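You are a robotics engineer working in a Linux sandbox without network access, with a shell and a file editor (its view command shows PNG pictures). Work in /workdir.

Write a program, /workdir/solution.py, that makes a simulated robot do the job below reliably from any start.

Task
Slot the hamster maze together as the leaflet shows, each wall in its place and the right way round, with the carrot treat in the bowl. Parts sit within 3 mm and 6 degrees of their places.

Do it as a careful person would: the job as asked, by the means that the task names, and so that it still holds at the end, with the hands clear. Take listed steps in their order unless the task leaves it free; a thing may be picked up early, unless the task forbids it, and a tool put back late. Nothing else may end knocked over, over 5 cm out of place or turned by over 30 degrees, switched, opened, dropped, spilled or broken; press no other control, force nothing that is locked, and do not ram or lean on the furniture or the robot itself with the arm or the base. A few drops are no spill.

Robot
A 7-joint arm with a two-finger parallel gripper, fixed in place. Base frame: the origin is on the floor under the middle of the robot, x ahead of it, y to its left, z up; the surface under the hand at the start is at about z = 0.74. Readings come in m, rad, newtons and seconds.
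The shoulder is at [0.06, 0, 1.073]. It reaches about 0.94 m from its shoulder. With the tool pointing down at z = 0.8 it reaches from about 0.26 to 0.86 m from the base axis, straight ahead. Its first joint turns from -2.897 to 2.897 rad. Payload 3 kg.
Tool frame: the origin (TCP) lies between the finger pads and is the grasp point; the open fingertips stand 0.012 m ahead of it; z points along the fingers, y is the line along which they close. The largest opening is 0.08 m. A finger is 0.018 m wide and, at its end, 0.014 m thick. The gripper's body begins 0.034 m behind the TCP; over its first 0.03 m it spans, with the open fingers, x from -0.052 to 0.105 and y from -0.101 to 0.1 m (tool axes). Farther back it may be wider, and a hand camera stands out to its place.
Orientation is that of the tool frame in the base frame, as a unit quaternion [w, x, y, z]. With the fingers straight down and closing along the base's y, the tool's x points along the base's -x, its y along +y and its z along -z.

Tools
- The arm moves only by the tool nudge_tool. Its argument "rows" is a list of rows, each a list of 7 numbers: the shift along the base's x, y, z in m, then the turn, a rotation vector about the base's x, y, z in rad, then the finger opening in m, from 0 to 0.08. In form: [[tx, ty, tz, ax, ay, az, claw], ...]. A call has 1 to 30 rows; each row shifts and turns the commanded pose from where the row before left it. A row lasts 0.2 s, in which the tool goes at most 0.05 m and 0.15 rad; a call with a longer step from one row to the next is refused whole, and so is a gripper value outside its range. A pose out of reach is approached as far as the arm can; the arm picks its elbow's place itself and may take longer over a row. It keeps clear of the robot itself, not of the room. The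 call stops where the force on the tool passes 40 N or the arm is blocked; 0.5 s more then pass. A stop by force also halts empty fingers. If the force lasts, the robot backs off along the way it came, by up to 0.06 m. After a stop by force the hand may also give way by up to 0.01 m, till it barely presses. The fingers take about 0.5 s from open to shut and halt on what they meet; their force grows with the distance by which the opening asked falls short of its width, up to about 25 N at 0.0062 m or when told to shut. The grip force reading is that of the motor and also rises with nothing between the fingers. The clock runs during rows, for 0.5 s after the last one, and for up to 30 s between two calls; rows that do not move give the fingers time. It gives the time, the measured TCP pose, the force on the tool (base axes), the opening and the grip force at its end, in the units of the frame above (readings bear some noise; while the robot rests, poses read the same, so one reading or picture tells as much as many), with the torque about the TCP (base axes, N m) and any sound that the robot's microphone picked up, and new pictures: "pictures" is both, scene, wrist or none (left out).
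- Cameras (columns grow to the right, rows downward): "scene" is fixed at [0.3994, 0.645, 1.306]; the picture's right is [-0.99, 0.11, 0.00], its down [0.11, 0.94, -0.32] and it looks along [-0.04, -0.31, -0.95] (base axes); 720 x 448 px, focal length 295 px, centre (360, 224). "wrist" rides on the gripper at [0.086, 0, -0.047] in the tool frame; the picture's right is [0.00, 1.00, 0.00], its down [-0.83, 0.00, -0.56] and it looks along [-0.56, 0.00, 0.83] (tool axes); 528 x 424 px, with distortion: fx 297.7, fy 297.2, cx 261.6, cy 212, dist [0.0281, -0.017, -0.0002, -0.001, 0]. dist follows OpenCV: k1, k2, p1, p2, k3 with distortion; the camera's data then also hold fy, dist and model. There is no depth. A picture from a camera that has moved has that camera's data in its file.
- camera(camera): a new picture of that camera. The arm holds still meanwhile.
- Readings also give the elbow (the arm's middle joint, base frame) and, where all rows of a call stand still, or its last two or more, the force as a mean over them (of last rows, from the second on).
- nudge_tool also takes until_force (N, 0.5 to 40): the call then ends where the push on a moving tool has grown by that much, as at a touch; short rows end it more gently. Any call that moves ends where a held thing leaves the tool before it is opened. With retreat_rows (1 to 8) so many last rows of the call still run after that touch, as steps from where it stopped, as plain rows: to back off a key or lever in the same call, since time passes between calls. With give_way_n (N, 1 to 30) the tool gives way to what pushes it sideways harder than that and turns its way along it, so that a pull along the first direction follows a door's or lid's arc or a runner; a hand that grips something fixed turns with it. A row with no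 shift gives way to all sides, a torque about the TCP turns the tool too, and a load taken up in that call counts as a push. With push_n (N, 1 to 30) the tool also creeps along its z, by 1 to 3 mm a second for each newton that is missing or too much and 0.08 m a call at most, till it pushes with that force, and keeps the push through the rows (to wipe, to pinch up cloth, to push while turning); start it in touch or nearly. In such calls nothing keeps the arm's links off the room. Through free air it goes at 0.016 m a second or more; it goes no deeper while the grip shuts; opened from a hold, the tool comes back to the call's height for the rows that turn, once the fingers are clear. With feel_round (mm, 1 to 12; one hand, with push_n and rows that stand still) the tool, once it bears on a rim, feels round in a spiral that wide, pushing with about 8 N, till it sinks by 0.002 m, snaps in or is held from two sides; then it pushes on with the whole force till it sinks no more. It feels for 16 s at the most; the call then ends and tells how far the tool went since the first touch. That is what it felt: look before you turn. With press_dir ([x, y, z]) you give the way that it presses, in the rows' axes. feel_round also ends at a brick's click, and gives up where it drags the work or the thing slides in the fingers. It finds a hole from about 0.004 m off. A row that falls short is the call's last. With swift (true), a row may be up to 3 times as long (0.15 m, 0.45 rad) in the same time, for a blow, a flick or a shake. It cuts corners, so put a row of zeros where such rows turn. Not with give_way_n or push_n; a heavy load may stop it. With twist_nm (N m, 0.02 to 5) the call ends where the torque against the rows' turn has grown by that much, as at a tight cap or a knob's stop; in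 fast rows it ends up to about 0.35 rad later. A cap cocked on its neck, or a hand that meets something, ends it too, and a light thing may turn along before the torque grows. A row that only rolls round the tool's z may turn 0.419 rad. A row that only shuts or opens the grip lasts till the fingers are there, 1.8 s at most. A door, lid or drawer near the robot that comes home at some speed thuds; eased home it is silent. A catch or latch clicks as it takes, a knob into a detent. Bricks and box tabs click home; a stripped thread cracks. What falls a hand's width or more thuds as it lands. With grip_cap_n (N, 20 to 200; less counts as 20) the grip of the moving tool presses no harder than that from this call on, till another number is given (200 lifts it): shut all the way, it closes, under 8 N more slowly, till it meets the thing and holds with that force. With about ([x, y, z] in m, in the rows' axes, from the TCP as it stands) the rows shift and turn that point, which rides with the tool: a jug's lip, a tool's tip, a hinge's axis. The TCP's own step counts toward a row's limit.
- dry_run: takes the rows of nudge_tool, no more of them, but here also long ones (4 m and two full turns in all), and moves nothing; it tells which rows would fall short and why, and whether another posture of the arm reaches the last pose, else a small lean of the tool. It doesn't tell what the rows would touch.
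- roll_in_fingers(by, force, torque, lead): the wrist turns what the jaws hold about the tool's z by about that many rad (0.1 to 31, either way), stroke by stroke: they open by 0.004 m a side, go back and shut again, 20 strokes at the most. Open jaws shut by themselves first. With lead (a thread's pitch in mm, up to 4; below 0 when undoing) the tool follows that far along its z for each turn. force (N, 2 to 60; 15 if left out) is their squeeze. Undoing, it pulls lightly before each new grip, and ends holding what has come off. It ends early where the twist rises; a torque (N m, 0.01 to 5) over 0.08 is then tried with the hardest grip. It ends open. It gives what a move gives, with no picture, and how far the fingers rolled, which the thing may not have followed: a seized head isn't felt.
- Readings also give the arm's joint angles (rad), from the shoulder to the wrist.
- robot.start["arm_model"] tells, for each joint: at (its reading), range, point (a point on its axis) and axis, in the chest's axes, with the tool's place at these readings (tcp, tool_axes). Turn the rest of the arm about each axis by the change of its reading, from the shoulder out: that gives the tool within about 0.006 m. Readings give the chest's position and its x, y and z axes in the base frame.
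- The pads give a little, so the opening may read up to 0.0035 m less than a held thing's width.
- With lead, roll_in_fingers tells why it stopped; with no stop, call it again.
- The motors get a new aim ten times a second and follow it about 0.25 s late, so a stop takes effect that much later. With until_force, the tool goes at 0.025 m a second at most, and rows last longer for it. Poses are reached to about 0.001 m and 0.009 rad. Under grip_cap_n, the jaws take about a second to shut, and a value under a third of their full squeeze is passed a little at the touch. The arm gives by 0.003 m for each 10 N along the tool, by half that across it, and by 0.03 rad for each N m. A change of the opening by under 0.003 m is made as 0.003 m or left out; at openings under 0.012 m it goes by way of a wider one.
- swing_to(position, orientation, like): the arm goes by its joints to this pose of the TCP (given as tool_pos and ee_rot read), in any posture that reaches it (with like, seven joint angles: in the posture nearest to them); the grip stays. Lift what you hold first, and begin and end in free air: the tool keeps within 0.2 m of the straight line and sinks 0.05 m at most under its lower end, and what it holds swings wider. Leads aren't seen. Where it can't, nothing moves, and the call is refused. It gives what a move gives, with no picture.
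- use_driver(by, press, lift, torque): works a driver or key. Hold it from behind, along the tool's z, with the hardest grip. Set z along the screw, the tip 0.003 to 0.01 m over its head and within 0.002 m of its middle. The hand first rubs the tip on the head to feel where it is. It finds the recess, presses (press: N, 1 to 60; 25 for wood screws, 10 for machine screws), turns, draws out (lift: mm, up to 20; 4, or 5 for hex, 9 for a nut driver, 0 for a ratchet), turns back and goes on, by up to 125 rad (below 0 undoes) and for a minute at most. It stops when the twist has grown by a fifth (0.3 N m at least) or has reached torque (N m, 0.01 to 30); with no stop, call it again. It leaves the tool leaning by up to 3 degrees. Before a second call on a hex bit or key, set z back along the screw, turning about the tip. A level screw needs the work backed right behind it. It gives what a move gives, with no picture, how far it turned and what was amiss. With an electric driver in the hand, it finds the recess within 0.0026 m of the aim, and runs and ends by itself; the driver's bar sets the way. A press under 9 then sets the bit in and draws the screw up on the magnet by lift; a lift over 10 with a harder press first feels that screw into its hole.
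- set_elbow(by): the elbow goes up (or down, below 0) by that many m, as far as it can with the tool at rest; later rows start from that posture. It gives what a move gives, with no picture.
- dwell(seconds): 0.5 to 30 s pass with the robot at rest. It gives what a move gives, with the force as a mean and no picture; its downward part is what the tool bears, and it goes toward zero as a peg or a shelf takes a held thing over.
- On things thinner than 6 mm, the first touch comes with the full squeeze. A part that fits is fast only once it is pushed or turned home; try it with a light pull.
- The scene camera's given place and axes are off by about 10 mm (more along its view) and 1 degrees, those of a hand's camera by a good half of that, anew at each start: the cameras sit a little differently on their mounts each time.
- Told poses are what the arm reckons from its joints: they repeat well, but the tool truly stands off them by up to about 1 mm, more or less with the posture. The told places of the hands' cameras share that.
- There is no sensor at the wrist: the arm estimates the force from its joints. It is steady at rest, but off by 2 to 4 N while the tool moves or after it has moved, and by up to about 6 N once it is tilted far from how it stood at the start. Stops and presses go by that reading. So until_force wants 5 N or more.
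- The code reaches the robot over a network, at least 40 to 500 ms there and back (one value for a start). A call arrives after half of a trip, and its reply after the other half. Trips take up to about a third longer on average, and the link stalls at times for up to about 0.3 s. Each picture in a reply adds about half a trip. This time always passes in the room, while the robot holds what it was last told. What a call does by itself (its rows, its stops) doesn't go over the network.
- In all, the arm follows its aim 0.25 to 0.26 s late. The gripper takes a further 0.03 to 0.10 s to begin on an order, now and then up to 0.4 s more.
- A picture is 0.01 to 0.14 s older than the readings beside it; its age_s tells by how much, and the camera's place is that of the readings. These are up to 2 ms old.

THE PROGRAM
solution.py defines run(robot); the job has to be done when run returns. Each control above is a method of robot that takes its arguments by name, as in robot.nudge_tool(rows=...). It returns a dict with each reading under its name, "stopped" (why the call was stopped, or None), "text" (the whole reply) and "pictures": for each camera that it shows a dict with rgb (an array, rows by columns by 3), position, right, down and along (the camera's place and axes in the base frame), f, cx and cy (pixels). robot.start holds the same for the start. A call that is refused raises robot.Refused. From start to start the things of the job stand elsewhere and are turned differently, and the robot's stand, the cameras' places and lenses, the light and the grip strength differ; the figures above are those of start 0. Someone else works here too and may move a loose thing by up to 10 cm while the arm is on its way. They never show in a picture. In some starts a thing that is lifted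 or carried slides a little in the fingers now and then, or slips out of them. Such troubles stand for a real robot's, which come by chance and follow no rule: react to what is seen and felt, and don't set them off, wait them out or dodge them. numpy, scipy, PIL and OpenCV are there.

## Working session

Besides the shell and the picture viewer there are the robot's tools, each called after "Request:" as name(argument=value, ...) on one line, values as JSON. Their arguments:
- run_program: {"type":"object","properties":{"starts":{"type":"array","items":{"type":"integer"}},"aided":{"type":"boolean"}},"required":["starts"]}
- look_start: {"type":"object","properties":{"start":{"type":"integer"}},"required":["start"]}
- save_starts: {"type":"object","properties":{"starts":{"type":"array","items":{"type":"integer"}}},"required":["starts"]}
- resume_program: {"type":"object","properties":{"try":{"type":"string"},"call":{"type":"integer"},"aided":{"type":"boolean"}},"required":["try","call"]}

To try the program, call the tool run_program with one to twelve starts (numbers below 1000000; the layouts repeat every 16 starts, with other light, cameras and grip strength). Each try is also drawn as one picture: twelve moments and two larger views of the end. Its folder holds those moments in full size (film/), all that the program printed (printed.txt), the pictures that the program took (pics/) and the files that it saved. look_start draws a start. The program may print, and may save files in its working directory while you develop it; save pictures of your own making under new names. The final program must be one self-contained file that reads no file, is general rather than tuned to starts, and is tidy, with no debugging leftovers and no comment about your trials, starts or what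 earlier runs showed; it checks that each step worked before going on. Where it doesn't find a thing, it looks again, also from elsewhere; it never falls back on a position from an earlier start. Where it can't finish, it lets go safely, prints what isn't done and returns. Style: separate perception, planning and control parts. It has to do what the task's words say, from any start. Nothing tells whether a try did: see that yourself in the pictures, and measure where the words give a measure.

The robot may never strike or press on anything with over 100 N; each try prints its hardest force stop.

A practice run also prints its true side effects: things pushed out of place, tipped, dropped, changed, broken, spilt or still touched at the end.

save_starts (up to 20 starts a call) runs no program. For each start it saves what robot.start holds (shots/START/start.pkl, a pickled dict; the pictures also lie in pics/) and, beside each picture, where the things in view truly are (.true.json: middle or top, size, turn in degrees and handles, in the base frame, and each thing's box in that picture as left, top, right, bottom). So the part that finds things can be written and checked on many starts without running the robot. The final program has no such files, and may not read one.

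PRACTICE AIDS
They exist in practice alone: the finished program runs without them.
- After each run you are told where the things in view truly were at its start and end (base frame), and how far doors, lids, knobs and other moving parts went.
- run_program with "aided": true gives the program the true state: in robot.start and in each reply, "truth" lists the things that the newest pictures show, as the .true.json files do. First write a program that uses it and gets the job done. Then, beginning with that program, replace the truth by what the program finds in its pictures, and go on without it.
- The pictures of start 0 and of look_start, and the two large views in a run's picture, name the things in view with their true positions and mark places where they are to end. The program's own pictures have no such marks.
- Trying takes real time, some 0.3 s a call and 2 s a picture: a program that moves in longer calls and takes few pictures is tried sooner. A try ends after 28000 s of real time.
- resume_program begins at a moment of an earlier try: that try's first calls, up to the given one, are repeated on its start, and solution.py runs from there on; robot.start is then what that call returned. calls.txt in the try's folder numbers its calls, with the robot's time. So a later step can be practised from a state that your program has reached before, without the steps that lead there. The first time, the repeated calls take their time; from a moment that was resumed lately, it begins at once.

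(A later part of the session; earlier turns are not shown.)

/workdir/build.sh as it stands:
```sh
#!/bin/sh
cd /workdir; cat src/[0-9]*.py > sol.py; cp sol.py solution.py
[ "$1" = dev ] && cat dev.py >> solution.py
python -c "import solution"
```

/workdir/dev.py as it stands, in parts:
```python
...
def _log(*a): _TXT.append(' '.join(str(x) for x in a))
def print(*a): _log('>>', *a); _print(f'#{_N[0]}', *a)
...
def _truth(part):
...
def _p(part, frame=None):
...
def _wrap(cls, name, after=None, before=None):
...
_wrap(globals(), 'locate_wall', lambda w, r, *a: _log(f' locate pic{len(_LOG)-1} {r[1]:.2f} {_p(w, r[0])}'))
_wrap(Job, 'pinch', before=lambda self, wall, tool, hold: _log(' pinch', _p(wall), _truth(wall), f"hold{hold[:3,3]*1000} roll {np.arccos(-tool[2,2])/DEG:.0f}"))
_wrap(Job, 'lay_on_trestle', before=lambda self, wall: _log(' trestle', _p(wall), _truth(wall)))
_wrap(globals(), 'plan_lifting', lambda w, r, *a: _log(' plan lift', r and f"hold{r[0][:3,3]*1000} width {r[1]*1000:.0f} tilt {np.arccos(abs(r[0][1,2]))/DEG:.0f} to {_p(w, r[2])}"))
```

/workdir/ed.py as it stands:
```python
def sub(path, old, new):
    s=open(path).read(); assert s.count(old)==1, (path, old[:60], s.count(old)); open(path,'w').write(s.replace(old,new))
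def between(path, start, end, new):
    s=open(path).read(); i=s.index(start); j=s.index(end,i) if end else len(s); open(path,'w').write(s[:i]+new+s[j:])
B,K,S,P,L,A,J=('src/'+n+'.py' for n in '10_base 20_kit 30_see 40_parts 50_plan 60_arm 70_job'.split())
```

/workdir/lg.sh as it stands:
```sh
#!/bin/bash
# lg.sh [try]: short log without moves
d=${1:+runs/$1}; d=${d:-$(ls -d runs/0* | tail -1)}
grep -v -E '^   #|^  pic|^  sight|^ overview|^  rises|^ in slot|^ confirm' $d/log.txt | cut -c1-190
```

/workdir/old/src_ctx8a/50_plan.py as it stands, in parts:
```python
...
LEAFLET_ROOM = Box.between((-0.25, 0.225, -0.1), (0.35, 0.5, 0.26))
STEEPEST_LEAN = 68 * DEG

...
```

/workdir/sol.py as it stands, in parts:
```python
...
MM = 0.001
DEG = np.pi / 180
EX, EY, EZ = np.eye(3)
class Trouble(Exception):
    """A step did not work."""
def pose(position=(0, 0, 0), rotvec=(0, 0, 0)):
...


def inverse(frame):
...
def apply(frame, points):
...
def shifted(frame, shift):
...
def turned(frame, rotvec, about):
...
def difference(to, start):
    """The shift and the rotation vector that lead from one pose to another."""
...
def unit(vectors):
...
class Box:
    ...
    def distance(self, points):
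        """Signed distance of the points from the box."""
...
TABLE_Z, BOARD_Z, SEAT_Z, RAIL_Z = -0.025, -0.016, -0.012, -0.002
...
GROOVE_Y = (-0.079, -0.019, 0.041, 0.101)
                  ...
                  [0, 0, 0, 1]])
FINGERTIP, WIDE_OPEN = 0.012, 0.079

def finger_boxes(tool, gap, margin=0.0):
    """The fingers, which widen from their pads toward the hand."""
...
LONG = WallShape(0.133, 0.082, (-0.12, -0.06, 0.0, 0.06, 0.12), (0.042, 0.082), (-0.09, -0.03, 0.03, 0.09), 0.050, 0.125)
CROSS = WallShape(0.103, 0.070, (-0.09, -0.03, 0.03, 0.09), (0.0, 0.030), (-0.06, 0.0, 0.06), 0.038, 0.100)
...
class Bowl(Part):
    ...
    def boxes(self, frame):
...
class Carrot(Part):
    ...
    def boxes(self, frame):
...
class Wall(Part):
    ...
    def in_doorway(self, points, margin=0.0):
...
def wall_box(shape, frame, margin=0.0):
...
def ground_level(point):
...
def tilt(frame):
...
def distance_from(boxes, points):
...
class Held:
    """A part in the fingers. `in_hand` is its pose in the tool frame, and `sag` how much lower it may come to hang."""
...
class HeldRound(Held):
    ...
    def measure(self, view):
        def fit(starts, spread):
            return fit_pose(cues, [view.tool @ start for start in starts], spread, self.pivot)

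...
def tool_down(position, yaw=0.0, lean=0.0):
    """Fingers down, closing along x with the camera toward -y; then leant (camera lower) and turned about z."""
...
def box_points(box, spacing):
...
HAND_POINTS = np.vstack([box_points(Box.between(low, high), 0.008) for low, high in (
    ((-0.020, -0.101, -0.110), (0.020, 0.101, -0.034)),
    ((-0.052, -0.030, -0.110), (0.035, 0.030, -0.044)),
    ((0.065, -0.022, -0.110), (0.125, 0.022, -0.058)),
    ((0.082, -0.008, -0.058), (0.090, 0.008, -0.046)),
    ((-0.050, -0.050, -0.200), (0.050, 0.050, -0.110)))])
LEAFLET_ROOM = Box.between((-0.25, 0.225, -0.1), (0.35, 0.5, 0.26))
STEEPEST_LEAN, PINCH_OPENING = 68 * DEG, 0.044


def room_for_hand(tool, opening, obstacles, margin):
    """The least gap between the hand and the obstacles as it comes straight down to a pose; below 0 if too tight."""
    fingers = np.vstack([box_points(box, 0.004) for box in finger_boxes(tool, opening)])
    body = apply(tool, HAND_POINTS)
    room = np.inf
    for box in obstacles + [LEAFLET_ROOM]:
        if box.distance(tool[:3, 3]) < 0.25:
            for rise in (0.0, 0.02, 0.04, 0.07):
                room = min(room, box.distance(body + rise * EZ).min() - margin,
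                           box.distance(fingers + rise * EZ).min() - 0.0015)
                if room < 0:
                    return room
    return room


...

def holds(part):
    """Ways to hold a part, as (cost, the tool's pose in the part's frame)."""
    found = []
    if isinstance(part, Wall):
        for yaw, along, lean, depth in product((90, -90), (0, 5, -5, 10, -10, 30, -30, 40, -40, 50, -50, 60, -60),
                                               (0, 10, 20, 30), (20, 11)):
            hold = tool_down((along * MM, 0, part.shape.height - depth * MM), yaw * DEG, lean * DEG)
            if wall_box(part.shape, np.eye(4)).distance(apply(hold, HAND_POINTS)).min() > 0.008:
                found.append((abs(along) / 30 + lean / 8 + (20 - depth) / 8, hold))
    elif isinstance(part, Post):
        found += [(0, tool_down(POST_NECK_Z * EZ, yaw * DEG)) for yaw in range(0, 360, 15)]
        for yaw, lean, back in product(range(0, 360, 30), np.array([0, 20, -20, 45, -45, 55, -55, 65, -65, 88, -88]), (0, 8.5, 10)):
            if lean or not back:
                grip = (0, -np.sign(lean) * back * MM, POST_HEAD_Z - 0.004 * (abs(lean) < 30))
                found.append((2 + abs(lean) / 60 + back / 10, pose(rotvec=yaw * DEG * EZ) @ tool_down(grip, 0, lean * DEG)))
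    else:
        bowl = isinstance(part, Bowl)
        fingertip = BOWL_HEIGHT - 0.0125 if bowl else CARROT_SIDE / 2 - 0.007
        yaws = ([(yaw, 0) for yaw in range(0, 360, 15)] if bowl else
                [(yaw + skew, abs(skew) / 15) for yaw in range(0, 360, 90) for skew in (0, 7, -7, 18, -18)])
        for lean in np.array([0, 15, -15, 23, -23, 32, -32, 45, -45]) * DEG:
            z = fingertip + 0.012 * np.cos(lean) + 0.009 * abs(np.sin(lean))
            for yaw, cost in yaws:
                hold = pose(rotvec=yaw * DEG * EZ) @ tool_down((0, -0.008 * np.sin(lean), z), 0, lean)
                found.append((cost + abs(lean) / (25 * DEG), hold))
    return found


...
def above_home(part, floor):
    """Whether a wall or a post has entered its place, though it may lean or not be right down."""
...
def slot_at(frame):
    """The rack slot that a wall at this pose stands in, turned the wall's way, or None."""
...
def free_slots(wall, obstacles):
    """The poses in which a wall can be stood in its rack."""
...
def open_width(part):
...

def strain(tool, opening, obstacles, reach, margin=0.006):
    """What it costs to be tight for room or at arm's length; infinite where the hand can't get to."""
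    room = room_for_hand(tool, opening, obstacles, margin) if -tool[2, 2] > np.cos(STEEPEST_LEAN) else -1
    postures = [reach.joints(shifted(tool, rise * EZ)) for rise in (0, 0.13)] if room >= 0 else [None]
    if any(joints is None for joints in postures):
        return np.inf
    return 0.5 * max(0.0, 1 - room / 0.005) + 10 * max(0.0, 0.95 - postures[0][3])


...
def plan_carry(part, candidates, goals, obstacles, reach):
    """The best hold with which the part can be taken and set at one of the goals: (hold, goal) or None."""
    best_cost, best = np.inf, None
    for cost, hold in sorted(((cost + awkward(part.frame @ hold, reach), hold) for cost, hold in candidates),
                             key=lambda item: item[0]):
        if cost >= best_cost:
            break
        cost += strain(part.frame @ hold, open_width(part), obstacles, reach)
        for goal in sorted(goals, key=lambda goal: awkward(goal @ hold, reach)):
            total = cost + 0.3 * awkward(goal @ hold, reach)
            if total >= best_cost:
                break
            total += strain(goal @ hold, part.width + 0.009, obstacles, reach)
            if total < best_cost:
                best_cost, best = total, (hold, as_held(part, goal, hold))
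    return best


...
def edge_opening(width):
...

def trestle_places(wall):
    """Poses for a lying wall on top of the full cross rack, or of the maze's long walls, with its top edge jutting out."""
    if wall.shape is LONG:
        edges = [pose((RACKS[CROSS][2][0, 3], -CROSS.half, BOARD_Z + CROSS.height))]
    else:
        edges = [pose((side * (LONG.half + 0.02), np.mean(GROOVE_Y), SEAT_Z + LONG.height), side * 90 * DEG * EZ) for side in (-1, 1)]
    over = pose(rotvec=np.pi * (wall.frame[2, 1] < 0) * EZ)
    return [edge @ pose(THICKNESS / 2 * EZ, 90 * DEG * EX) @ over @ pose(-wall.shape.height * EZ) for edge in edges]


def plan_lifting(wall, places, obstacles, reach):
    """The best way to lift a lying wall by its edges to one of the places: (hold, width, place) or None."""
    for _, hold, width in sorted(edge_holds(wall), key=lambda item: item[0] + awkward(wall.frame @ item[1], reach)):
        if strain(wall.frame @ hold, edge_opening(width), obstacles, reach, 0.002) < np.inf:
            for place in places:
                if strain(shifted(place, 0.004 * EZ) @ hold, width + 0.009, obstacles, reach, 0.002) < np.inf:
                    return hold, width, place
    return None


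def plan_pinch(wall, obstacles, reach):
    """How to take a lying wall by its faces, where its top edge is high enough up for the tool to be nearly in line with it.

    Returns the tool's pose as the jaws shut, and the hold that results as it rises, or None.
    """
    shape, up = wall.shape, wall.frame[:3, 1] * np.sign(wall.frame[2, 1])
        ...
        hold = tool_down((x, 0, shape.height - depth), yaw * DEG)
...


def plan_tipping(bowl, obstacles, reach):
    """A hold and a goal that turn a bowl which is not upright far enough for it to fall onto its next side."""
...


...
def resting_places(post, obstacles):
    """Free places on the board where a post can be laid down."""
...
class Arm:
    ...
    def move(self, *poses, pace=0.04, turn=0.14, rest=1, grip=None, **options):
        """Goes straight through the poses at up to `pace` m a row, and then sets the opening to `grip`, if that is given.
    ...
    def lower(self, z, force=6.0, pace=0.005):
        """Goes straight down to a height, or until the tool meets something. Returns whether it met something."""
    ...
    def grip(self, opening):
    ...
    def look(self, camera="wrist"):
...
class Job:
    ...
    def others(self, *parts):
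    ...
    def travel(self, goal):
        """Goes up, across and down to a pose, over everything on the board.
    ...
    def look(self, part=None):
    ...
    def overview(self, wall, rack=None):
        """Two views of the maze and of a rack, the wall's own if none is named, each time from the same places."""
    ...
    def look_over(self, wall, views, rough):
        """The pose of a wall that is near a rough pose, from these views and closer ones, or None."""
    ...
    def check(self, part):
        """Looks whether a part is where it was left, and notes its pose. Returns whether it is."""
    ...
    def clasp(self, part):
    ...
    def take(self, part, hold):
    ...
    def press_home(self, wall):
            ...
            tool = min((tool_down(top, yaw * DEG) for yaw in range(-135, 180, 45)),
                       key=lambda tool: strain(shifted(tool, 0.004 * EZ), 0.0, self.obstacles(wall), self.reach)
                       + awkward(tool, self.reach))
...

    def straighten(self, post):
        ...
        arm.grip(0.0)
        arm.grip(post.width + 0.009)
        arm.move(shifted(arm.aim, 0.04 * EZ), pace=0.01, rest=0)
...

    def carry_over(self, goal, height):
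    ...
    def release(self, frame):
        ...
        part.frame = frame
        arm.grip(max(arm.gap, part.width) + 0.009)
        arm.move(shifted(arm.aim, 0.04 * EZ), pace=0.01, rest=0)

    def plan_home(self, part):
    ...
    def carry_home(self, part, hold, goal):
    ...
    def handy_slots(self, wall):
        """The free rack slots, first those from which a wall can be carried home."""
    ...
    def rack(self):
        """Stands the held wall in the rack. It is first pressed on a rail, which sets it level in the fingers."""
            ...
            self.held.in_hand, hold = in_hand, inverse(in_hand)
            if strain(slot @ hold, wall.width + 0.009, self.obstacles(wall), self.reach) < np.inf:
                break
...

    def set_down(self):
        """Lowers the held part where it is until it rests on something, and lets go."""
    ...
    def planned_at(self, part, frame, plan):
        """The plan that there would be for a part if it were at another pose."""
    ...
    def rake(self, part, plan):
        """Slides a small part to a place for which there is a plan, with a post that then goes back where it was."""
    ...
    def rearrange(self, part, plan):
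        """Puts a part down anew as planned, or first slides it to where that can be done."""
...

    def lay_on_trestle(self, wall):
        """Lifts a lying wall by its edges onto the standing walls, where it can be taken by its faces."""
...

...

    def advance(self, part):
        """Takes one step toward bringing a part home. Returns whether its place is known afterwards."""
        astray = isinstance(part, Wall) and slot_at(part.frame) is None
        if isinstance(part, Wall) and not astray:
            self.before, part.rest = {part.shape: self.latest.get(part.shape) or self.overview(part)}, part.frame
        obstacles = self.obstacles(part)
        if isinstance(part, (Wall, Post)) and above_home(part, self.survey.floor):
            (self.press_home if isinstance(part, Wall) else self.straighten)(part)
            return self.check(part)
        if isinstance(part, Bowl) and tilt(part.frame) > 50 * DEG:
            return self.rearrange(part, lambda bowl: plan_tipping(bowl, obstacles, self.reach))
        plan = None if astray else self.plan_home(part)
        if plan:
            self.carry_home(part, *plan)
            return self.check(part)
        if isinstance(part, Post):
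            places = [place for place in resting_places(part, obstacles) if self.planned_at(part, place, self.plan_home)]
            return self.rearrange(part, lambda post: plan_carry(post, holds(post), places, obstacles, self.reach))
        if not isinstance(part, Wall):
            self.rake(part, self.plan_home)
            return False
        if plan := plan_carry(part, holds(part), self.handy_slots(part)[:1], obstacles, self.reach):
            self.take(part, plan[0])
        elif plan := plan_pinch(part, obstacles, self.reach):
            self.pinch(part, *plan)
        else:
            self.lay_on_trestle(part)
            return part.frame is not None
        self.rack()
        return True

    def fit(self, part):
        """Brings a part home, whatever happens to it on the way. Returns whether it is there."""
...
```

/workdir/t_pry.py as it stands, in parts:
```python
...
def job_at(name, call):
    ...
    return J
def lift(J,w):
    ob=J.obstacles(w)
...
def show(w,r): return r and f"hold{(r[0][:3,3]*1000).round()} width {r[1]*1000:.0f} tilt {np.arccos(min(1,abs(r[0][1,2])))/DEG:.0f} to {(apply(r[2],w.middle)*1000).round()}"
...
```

View /workdir/v/a.png

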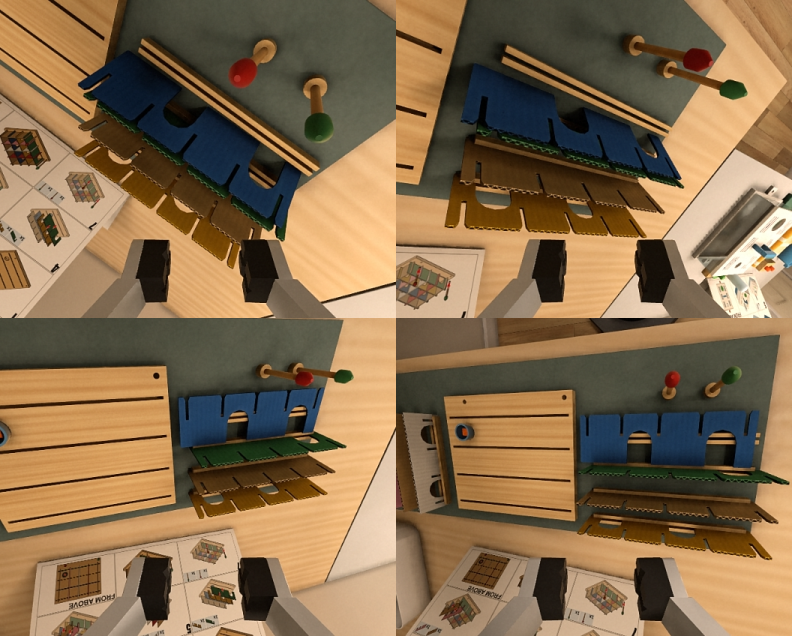

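```bash
cd /workdir
grep -n "strain(" src/*.py | cut -c1-170
python - <<'E'
from ed import *
sub(L,'''def room_for_hand(tool, opening, obstacles, margin):
    """The least gap between the hand and the obstacles as it comes straight down to a pose; below 0 if too tight."""
    fingers = np.vstack([box_points(box, 0.004) for box in finger_boxes(tool, opening)])
''','''def room_for_hand(tool, openings, obstacles, margin):
    """The least gap between the hand and the obstacles as it comes straight down to a pose; below 0 if too tight."""
    fingers = np.vstack([box_points(box, 0.004) for opening in openings for box in finger_boxes(tool, opening)])
''')
sub(L,"def strain(tool, opening, obstacles, reach, margin=0.006):","def strain(tool, openings, obstacles, reach, margin=0.006):")
sub(L,"room_for_hand(tool, opening, obstacles, margin) if","room_for_hand(tool, openings, obstacles, margin) if")
sub(L,"strain(part.frame @ hold, open_width(part), obstacles, reach)","strain(part.frame @ hold, (open_width(part), part.width), obstacles, reach)")
sub(L,"strain(goal @ hold, part.width + 0.009, obstacles, reach)","strain(goal @ hold, [part.width + LOOSE], obstacles, reach)")
sub(L,"strain(wall.frame @ hold, edge_opening(width), obstacles","strain(wall.frame @ hold, (edge_opening(width), width), obstacles")
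sub(L,"@ hold, width + 0.009, obstacles","@ hold, [width + LOOSE], obstacles")
sub(K,"FINGERTIP, WIDE_OPEN = 0.012, 0.079","FINGERTIP, WIDE_OPEN, LOOSE = 0.012, 0.079, 0.009")
sub(J,"strain(shifted(tool, 0.004 * EZ), 0.0,","strain(shifted(tool, 0.004 * EZ), [0.0],")
sub(J,"strain(slot @ hold, wall.width + 0.009,","strain(slot @ hold, [wall.width + LOOSE],")
sub(J,"arm.grip(post.width + 0.009)","arm.grip(post.width + LOOSE)")
sub(J,"part.width) + 0.009)","part.width) + LOOSE)")
between(L,"def plan_pinch","def plan_tipping",'''def plan_pinch(wall, slots, obstacles, reach):
    """How to take a fallen wall by its faces at its top edge, for one of the slots. The tool may be steeper than the wall.

    Returns the tool's pose as the jaws shut, their opening before, and the hold that results as they rise, or None.
    """
    shape, axis = wall.shape, np.cross(wall.frame[:3, 2], wall.frame[:3, 1] * np.sign(wall.frame[2, 1]))
    places = shape.bays + shape.slots + tuple(np.outer((-1, 1), shape.half + np.array([-0.005, 0.0])).flat)
    candidates = product(np.array([20, 11]) * MM, np.array([0, 12, 24, 28, 32, 36, 40]) * DEG, places,
                         np.array([0, 15, -15, 30, -30]) * DEG, (90 * DEG, -90 * DEG))
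    for depth, skew, x, lean, yaw in sorted(candidates, key=lambda c: -c[0] / 0.004 + c[1] / 0.3 + abs(c[2]) / 0.1 + abs(c[3]) / 0.3):
        hold = tool_down((x, 0, shape.height - depth), yaw, lean)
        tool, opening = turned(wall.frame @ hold, skew * axis, apply(wall.frame, hold[:3, 3])), open_width(wall) + 0.035 * np.sin(skew)
        if wall.in_doorway(hold[:3, 3] - EZ * FINGERTIP / np.cos(skew), 0.002) or not clears(wall, hold):
            continue
        if strain(tool, (opening, wall.width), obstacles, reach) < np.inf and \\
                any(strain(slot @ hold, [wall.width + LOOSE], obstacles, reach) < np.inf for slot in slots):
            return tool, opening, hold
    return None


def plan_shoves(wall, obstacles, reach):
    """Ways to push a fallen wall lengthwise with the shut fingers: (the tool's first pose, its last, where the wall ends)."""
    shape, heading = wall.shape, np.arctan2(wall.frame[1, 0], wall.frame[0, 0])
    card = box_points(wall_box(shape, wall.frame), 0.01)
    for length, side in product((0.025, 0.04, 0.06), (-1, 1)):
        way = -side * unit(wall.frame[:3, 0] * (1, 1, 0))
        if distance_from(obstacles, card + length * way).min() < min(distance_from(obstacles, card).min(), 0) - 0.002:
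            continue
        for lean, z, yaw in product((0, 15, -15, 30, -30), (0.5, 0.35, 0.65, 0.2, 0.8), (0, 180, 90, -90)):
            tip = apply(wall.frame, (side * shape.half, 0, z * shape.height)) - 0.025 * way
            tip[2] = max(tip[2] - 0.008, ground_level(tip + 0.025 * way) + 0.0016 + 0.009 * abs(np.sin(lean * DEG)))
            first = tool_down(tip, heading + yaw * DEG, lean * DEG) @ pose(-FINGERTIP * EZ)
            if strain(first, [0.0], obstacles + wall.boxes(wall.frame), reach) < np.inf and \\
                    all(strain(shifted(first, share * (length + 0.012) * way), [0.0], obstacles, reach) < np.inf for share in (1, 0.5)):
                yield first, shifted(first, (length + 0.012) * way), shifted(wall.frame, length * way)
                break


''')
sub(L,"STEEPEST_LEAN, PINCH_OPENING = 68 * DEG, 0.044","STEEPEST_LEAN = 68 * DEG")
sub(L,"            if wall_box(part.shape, np.eye(4)).distance(apply(hold, HAND_POINTS)).min() > 0.008:\n","            if clears(part, hold):\n")
sub(L,"def holds(part):",'''def clears(wall, hold):
    """Whether the hand's body and camera keep clear of the wall that it holds."""
    return wall_box(wall.shape, np.eye(4)).distance(apply(hold, HAND_POINTS)).min() > 0.008


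def holds(part):''')
between(J,"    def lay_on_trestle","    def advance",'''    def plan_pinch(self, wall):
        return plan_pinch(wall, free_slots(wall, self.others(wall)), self.obstacles(wall), self.reach)

    def plan_lifting(self, wall):
        places = [place for place in trestle_places(wall, self.survey.floor) if self.planned_at(wall, place, self.plan_pinch)]
        return plan_lifting(wall, places, self.obstacles(wall), self.reach)

    def pinch(self, wall, tool, opening, hold):
        """Takes a fallen wall by its faces. It comes into line with the fingers as they rise."""
        arm = self.arm
        arm.opening = opening
        self.travel(shifted(tool, 0.04 * wall.frame[:3, 2]))
        if arm.move(tool, pace=0.01, until_force=6):
            raise Trouble(f"the fingers met something at the {wall.name}")
        arm.grip(0.0)
        arm.move(shifted(tool, 0.015 * EZ), pace=0.008)
        if arm.move(shifted(arm.aim, -wall.shape.height * tool[2, 2] * EZ), pace=0.01, until_force=6):
            raise Trouble(f"the {wall.name} is caught on something")
        self.clasp(wall)
        self.held = Held(wall, inverse(hold))

    def lay_on_trestle(self, wall, hold, width, place):
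        """Lifts a lying wall by its edges onto the standing walls, where it can be taken by its faces."""
        arm, tool = self.arm, wall.frame @ hold
        arm.opening = edge_opening(width)
        self.travel(shifted(tool, 0.04 * EZ))
        tool = shifted(tool, difference(arm.aim, self.look(wall).tool)[0])
        arm.move(shifted(tool, 0.008 * EZ), pace=0.01, rest=0)
        arm.lower(tool[2, 3] - 0.006, 5.0, pace=0.001)
        arm.grip(0.0)
        if abs(arm.gap - width) > 0.005:
            raise Trouble(f"the {wall.name} is not in the fingers")
        self.held = Held(wall, inverse(hold))
        if arm.move(shifted(arm.aim, 0.008 * EZ), pace=0.008) or arm.move(shifted(arm.aim, 0.02 * EZ), pace=0.008, until_force=6):
            raise Trouble(f"the {wall.name} is caught on something")
        self.carry_over(place, 0.0)
        self.set_down()

    def shove(self, wall):
        """Pushes a fallen wall lengthwise, if possible to where it can be taken."""
        arm, shoves = self.arm, list(plan_shoves(wall, self.obstacles(wall), self.reach))
        if not shoves:
            raise Trouble(f"the {wall.name} can't be reached")
        first, last, end = next((shove for shove, plan in product(shoves, (self.plan_pinch, self.plan_lifting))
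                                 if self.planned_at(wall, shove[2], plan)), shoves[-1])
        arm.opening = 0.0
        self.travel(shifted(first, 0.04 * EZ))
        if not arm.move(first, last, pace=0.008, until_force=5):
            wall.frame = end
        arm.move(shifted(arm.aim, 0.003 * unit(first[:3, 3] - last[:3, 3])), shifted(arm.aim, 0.04 * EZ), pace=0.01, rest=0)

    def rescue(self, wall):
        """Takes one step toward standing a fallen wall in its rack again."""
        if CROSS not in self.before:
            self.before[CROSS] = self.overview(wall, CROSS)
        self.latest = {}
        if plan := self.plan_pinch(wall):
            self.pinch(wall, *plan)
            return self.rack()
        if plan := self.plan_lifting(wall):
            self.lay_on_trestle(wall, *plan)
        else:
            self.shove(wall)
        frame = self.look_over(wall, [], wall.frame)
        if frame is None:
            raise Trouble(f"the {wall.name} is not where it was put")
        wall.frame = frame

''')
between(J,"    def advance","    def fit(",'''    def advance(self, part):
        """Takes one step toward bringing a part home. Returns whether its place is known afterwards."""
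        obstacles = self.obstacles(part)
        if isinstance(part, (Wall, Post)) and above_home(part, self.survey.floor):
            (self.press_home if isinstance(part, Wall) else self.straighten)(part)
            return self.check(part)
        if isinstance(part, Wall):
            if slot_at(part.frame) is None:
                self.rescue(part)
                return True
            self.before, part.rest = {part.shape: self.latest.get(part.shape) or self.overview(part)}, part.frame
        if isinstance(part, Bowl) and tilt(part.frame) > 50 * DEG:
            return self.rearrange(part, lambda bowl: plan_tipping(bowl, obstacles, self.reach))
        if plan := self.plan_home(part):
            self.carry_home(part, *plan)
            return self.check(part)
        if isinstance(part, Post):
            places = [place for place in resting_places(part, obstacles) if self.planned_at(part, place, self.plan_home)]
            return self.rearrange(part, lambda post: plan_carry(post, holds(post), places, obstacles, self.reach))
        if not isinstance(part, Wall):
            self.rake(part, self.plan_home)
            return False
        plan = plan_carry(part, holds(part), self.handy_slots(part)[:1], obstacles, self.reach)
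        if not plan:
            raise Trouble(f"the {part.name} can't be reached")
        self.take(part, plan[0])
        self.rack()
        return True

''')
sub(L,"def trestle_places(wall):","def trestle_places(wall, floor):")
sub(L,"edges = [pose((side * (LONG.half + 0.02), np.mean(GROOVE_Y), SEAT_Z + LONG.height), side * 90 * DEG * EZ) for side in (-1, 1)]",
"edges = [floor @ pose((side * (LONG.half + 0.02), np.mean(GROOVE_Y), SEAT_Z + LONG.height), side * 90 * DEG * EZ)\n                 for side in (-1, 1)]")
sub('dev.py',"lambda self, wall, tool, hold: _log(' pinch'","lambda self, wall, tool, o, hold: _log(' pinch'")
sub('dev.py',"""_wrap(Job, 'lay_on_trestle', before=lambda self, wall: _log(' trestle', _p(wall), _truth(wall)))""","""_wrap(Job, 'lay_on_trestle', before=lambda self, wall, h, w, p: _log(' trestle', f"hold{h[:3,3]*1000} width {w*1000:.0f} tilt {np.arccos(min(1,abs(h[1,2])))/DEG:.0f} to {_p(wall, p)}"))
_wrap(Job, 'shove', lambda self, r, wall: _log(' shoved', _p(wall)))""")
between('dev.py',"_wrap(globals(), 'plan_lifting'",None,"")
between('t_pry.py',"def lift",None,'''def show(J,w):
    r=J.plan_pinch(w)
    if r: return f"PINCH hold{(r[2][:3,3]*1000).round()} lean {np.arcsin(-r[2][2,0])/DEG:.0f} roll {np.arccos(-r[0][2,2])/DEG:.0f}"
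    r=J.plan_lifting(w)
    if r: return f"LIFT hold{(r[0][:3,3]*1000).round()} width {r[1]*1000:.0f} tilt {np.arccos(min(1,abs(r[0][1,2])))/DEG:.0f} to {(apply(r[2],w.middle)*1000).round()}"
    sh=list(plan_shoves(w,J.obstacles(w),J.reach))
    for s in sh:
        for plan in (J.plan_pinch,J.plan_lifting):
            if J.planned_at(w,s[2],plan): return f"SHOVE {((s[2]-w.frame)[:3,3]*1000).round()} then {plan.__name__}"
    return f'NONE {len(sh)}'
if __name__=='__main__':
  for name,call in (('024_start121',248),('024_start123',139),('036_start28',89)):
    J=job_at(name,call); w=next(p for p in J.parts if p not in J.done); t=time.time()
    print(w.name,(apply(w.frame,w.middle)*1000).round(),show(J,w),round(time.time()-t,1))
  for dx in (-0.012,-0.008): print(J.planned_at(w,shifted(w.frame,dx*EX),lambda w: show(J,w)))
''')
E
grep -n "def distance_from" -A4 src/*.py; ./build.sh; python t_pry.py
```

```text
src/50_plan.py:231:def strain(tool, opening, obstacles, reach, margin=0.006):
src/50_plan.py:252:        cost += strain(part.frame @ hold, open_width(part), obstacles, reach)
src/50_plan.py:257:            total += strain(goal @ hold, part.width + 0.009, obstacles, reach)
src/50_plan.py:303:        if strain(wall.frame @ hold, edge_opening(width), obstacles, reach, 0.002) < np.inf:
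src/50_plan.py:305:                if strain(shifted(place, 0.004 * EZ) @ hold, width + 0.009, obstacles, reach, 0.002) < np.inf:
src/50_plan.py:320:        if not wall.in_doorway(upper_tip, 0.002) and strain(tool, PINCH_OPENING, obstacles, reach) < np.inf:
src/70_job.py:313:                       key=lambda tool: strain(shifted(tool, 0.004 * EZ), 0.0, self.obstacles(wall), self.reach)
src/70_job.py:365:            if strain(slot @ hold, wall.width + 0.009, self.obstacles(wall), self.reach) < np.inf:
src/30_see.py:65:def distance_from(boxes, points):
src/30_see.py-66-    return np.min([box.distance(points) for box in boxes], axis=0)
src/30_see.py-67-
src/30_see.py-68-
src/30_see.py-69-@dataclass
brown cross wall [187.  28.   3.] LIFT hold[-100.   -8.   15.] width 11 tilt 22 to [-118.   11.   72.] 14.9
green long wall [-314.   53.    0.] LIFT hold[-122.  -12.   20.] width 23 tilt 0 to [275. -62.  56.] 1.8
blue long wall [-291.   -6.   23.] SHOVE [-25.  -1.   0.] then plan_pinch 22.5
SHOVE [25.  1.  0.] then plan_pinch
SHOVE [25.  1.  0.] then plan_pinch
```

```bash
cd /workdir; ls; wc -l src/*.py
```

```text
build.sh
d1.py
d2.py
d_one.py
d_pry.py
d_x.py
dc.py
dev.py
dev_drop.py
dev_look.py
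dev_wall.py
e.py
ed.py
geo.py
last.py
lg.sh
mkres.py
mont.py
old
pics
runs
shots
sol.py
solution.py
src
start0
t_b.py
t_bowl.py
t_bowl2.py
t_c.py
t_car.py
t_car2.py
t_cf2.py
t_conf.py
t_fw.py
t_gx.py
t_held.py
t_lay.py
t_mv.py
t_obj.py
t_ov.py
t_plan.py
t_post.py
t_post2.py
t_post3.py
t_pry.py
t_rail.py
t_reach.py
t_slide.py
t_slot.py
t_surv.py
t_track.py
t_true.py
t_x.py
tl.py
v
xlib.py
xsetup.py
    97 src/10_base.py
   166 src/20_kit.py
   337 src/30_see.py
   523 src/40_parts.py
   414 src/50_plan.py
    87 src/60_arm.py
   583 src/70_job.py
  2207 total
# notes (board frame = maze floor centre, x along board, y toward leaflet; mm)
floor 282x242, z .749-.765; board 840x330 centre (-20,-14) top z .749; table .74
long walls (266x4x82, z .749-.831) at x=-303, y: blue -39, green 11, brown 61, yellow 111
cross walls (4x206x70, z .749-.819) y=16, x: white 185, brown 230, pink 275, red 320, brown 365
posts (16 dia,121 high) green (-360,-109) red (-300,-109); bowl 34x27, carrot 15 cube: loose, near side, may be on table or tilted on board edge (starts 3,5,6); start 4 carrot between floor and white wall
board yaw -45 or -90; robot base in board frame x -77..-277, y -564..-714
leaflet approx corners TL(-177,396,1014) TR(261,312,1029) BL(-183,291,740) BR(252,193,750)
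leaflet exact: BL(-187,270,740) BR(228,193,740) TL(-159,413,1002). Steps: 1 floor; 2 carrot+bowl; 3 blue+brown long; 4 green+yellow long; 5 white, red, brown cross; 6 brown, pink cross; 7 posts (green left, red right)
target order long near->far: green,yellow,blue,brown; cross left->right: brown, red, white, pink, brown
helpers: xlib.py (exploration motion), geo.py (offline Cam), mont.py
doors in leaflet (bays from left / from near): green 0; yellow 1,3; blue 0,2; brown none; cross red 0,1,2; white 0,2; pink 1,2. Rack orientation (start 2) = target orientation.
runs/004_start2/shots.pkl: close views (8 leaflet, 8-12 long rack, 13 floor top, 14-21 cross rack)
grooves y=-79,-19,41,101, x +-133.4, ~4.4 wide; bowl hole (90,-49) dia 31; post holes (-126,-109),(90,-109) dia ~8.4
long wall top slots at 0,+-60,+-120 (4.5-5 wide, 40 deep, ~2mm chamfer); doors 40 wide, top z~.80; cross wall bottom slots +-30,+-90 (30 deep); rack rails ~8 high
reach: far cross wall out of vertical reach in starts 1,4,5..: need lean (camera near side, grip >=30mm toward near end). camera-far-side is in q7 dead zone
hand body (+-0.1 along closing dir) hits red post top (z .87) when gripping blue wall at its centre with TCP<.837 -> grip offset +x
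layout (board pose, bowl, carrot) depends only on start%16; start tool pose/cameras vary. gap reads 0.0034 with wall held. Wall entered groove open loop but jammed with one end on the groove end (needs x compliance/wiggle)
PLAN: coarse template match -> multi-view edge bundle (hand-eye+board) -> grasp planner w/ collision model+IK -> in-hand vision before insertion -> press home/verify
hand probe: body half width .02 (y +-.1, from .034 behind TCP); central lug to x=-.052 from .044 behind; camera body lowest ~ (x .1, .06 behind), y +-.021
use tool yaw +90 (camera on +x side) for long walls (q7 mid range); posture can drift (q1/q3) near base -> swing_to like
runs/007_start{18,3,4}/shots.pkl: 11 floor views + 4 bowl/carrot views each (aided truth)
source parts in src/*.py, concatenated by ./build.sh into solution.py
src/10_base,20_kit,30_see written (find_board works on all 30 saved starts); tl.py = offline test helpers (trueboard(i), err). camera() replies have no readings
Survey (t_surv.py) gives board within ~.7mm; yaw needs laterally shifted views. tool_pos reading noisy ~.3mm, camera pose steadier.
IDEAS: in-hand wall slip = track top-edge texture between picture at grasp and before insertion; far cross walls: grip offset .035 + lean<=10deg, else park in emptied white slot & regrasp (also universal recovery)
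src/50_plan,60_arm written; xsetup.py = experiment helpers. run 008 (start 15): all 4 long walls + white cross wall went in with vision alignment, low force
groove lateral tolerance ~+-.7mm (rests on top otherwise), x +-2..3; no friction fit; walls pivot in fingers at ~.2Nm; jam = one end on floor top (pressing doesn't help, shift toward low end). Long walls lean up to 2deg after release, cross wall chamfers cope. Vertical stiffness ~2N/mm. joint stick-slip +-.7mm/.25deg so alignment loop limit-cycles
dry_run reply text: 'every row is in reach' / 'would fall short: ...'
```

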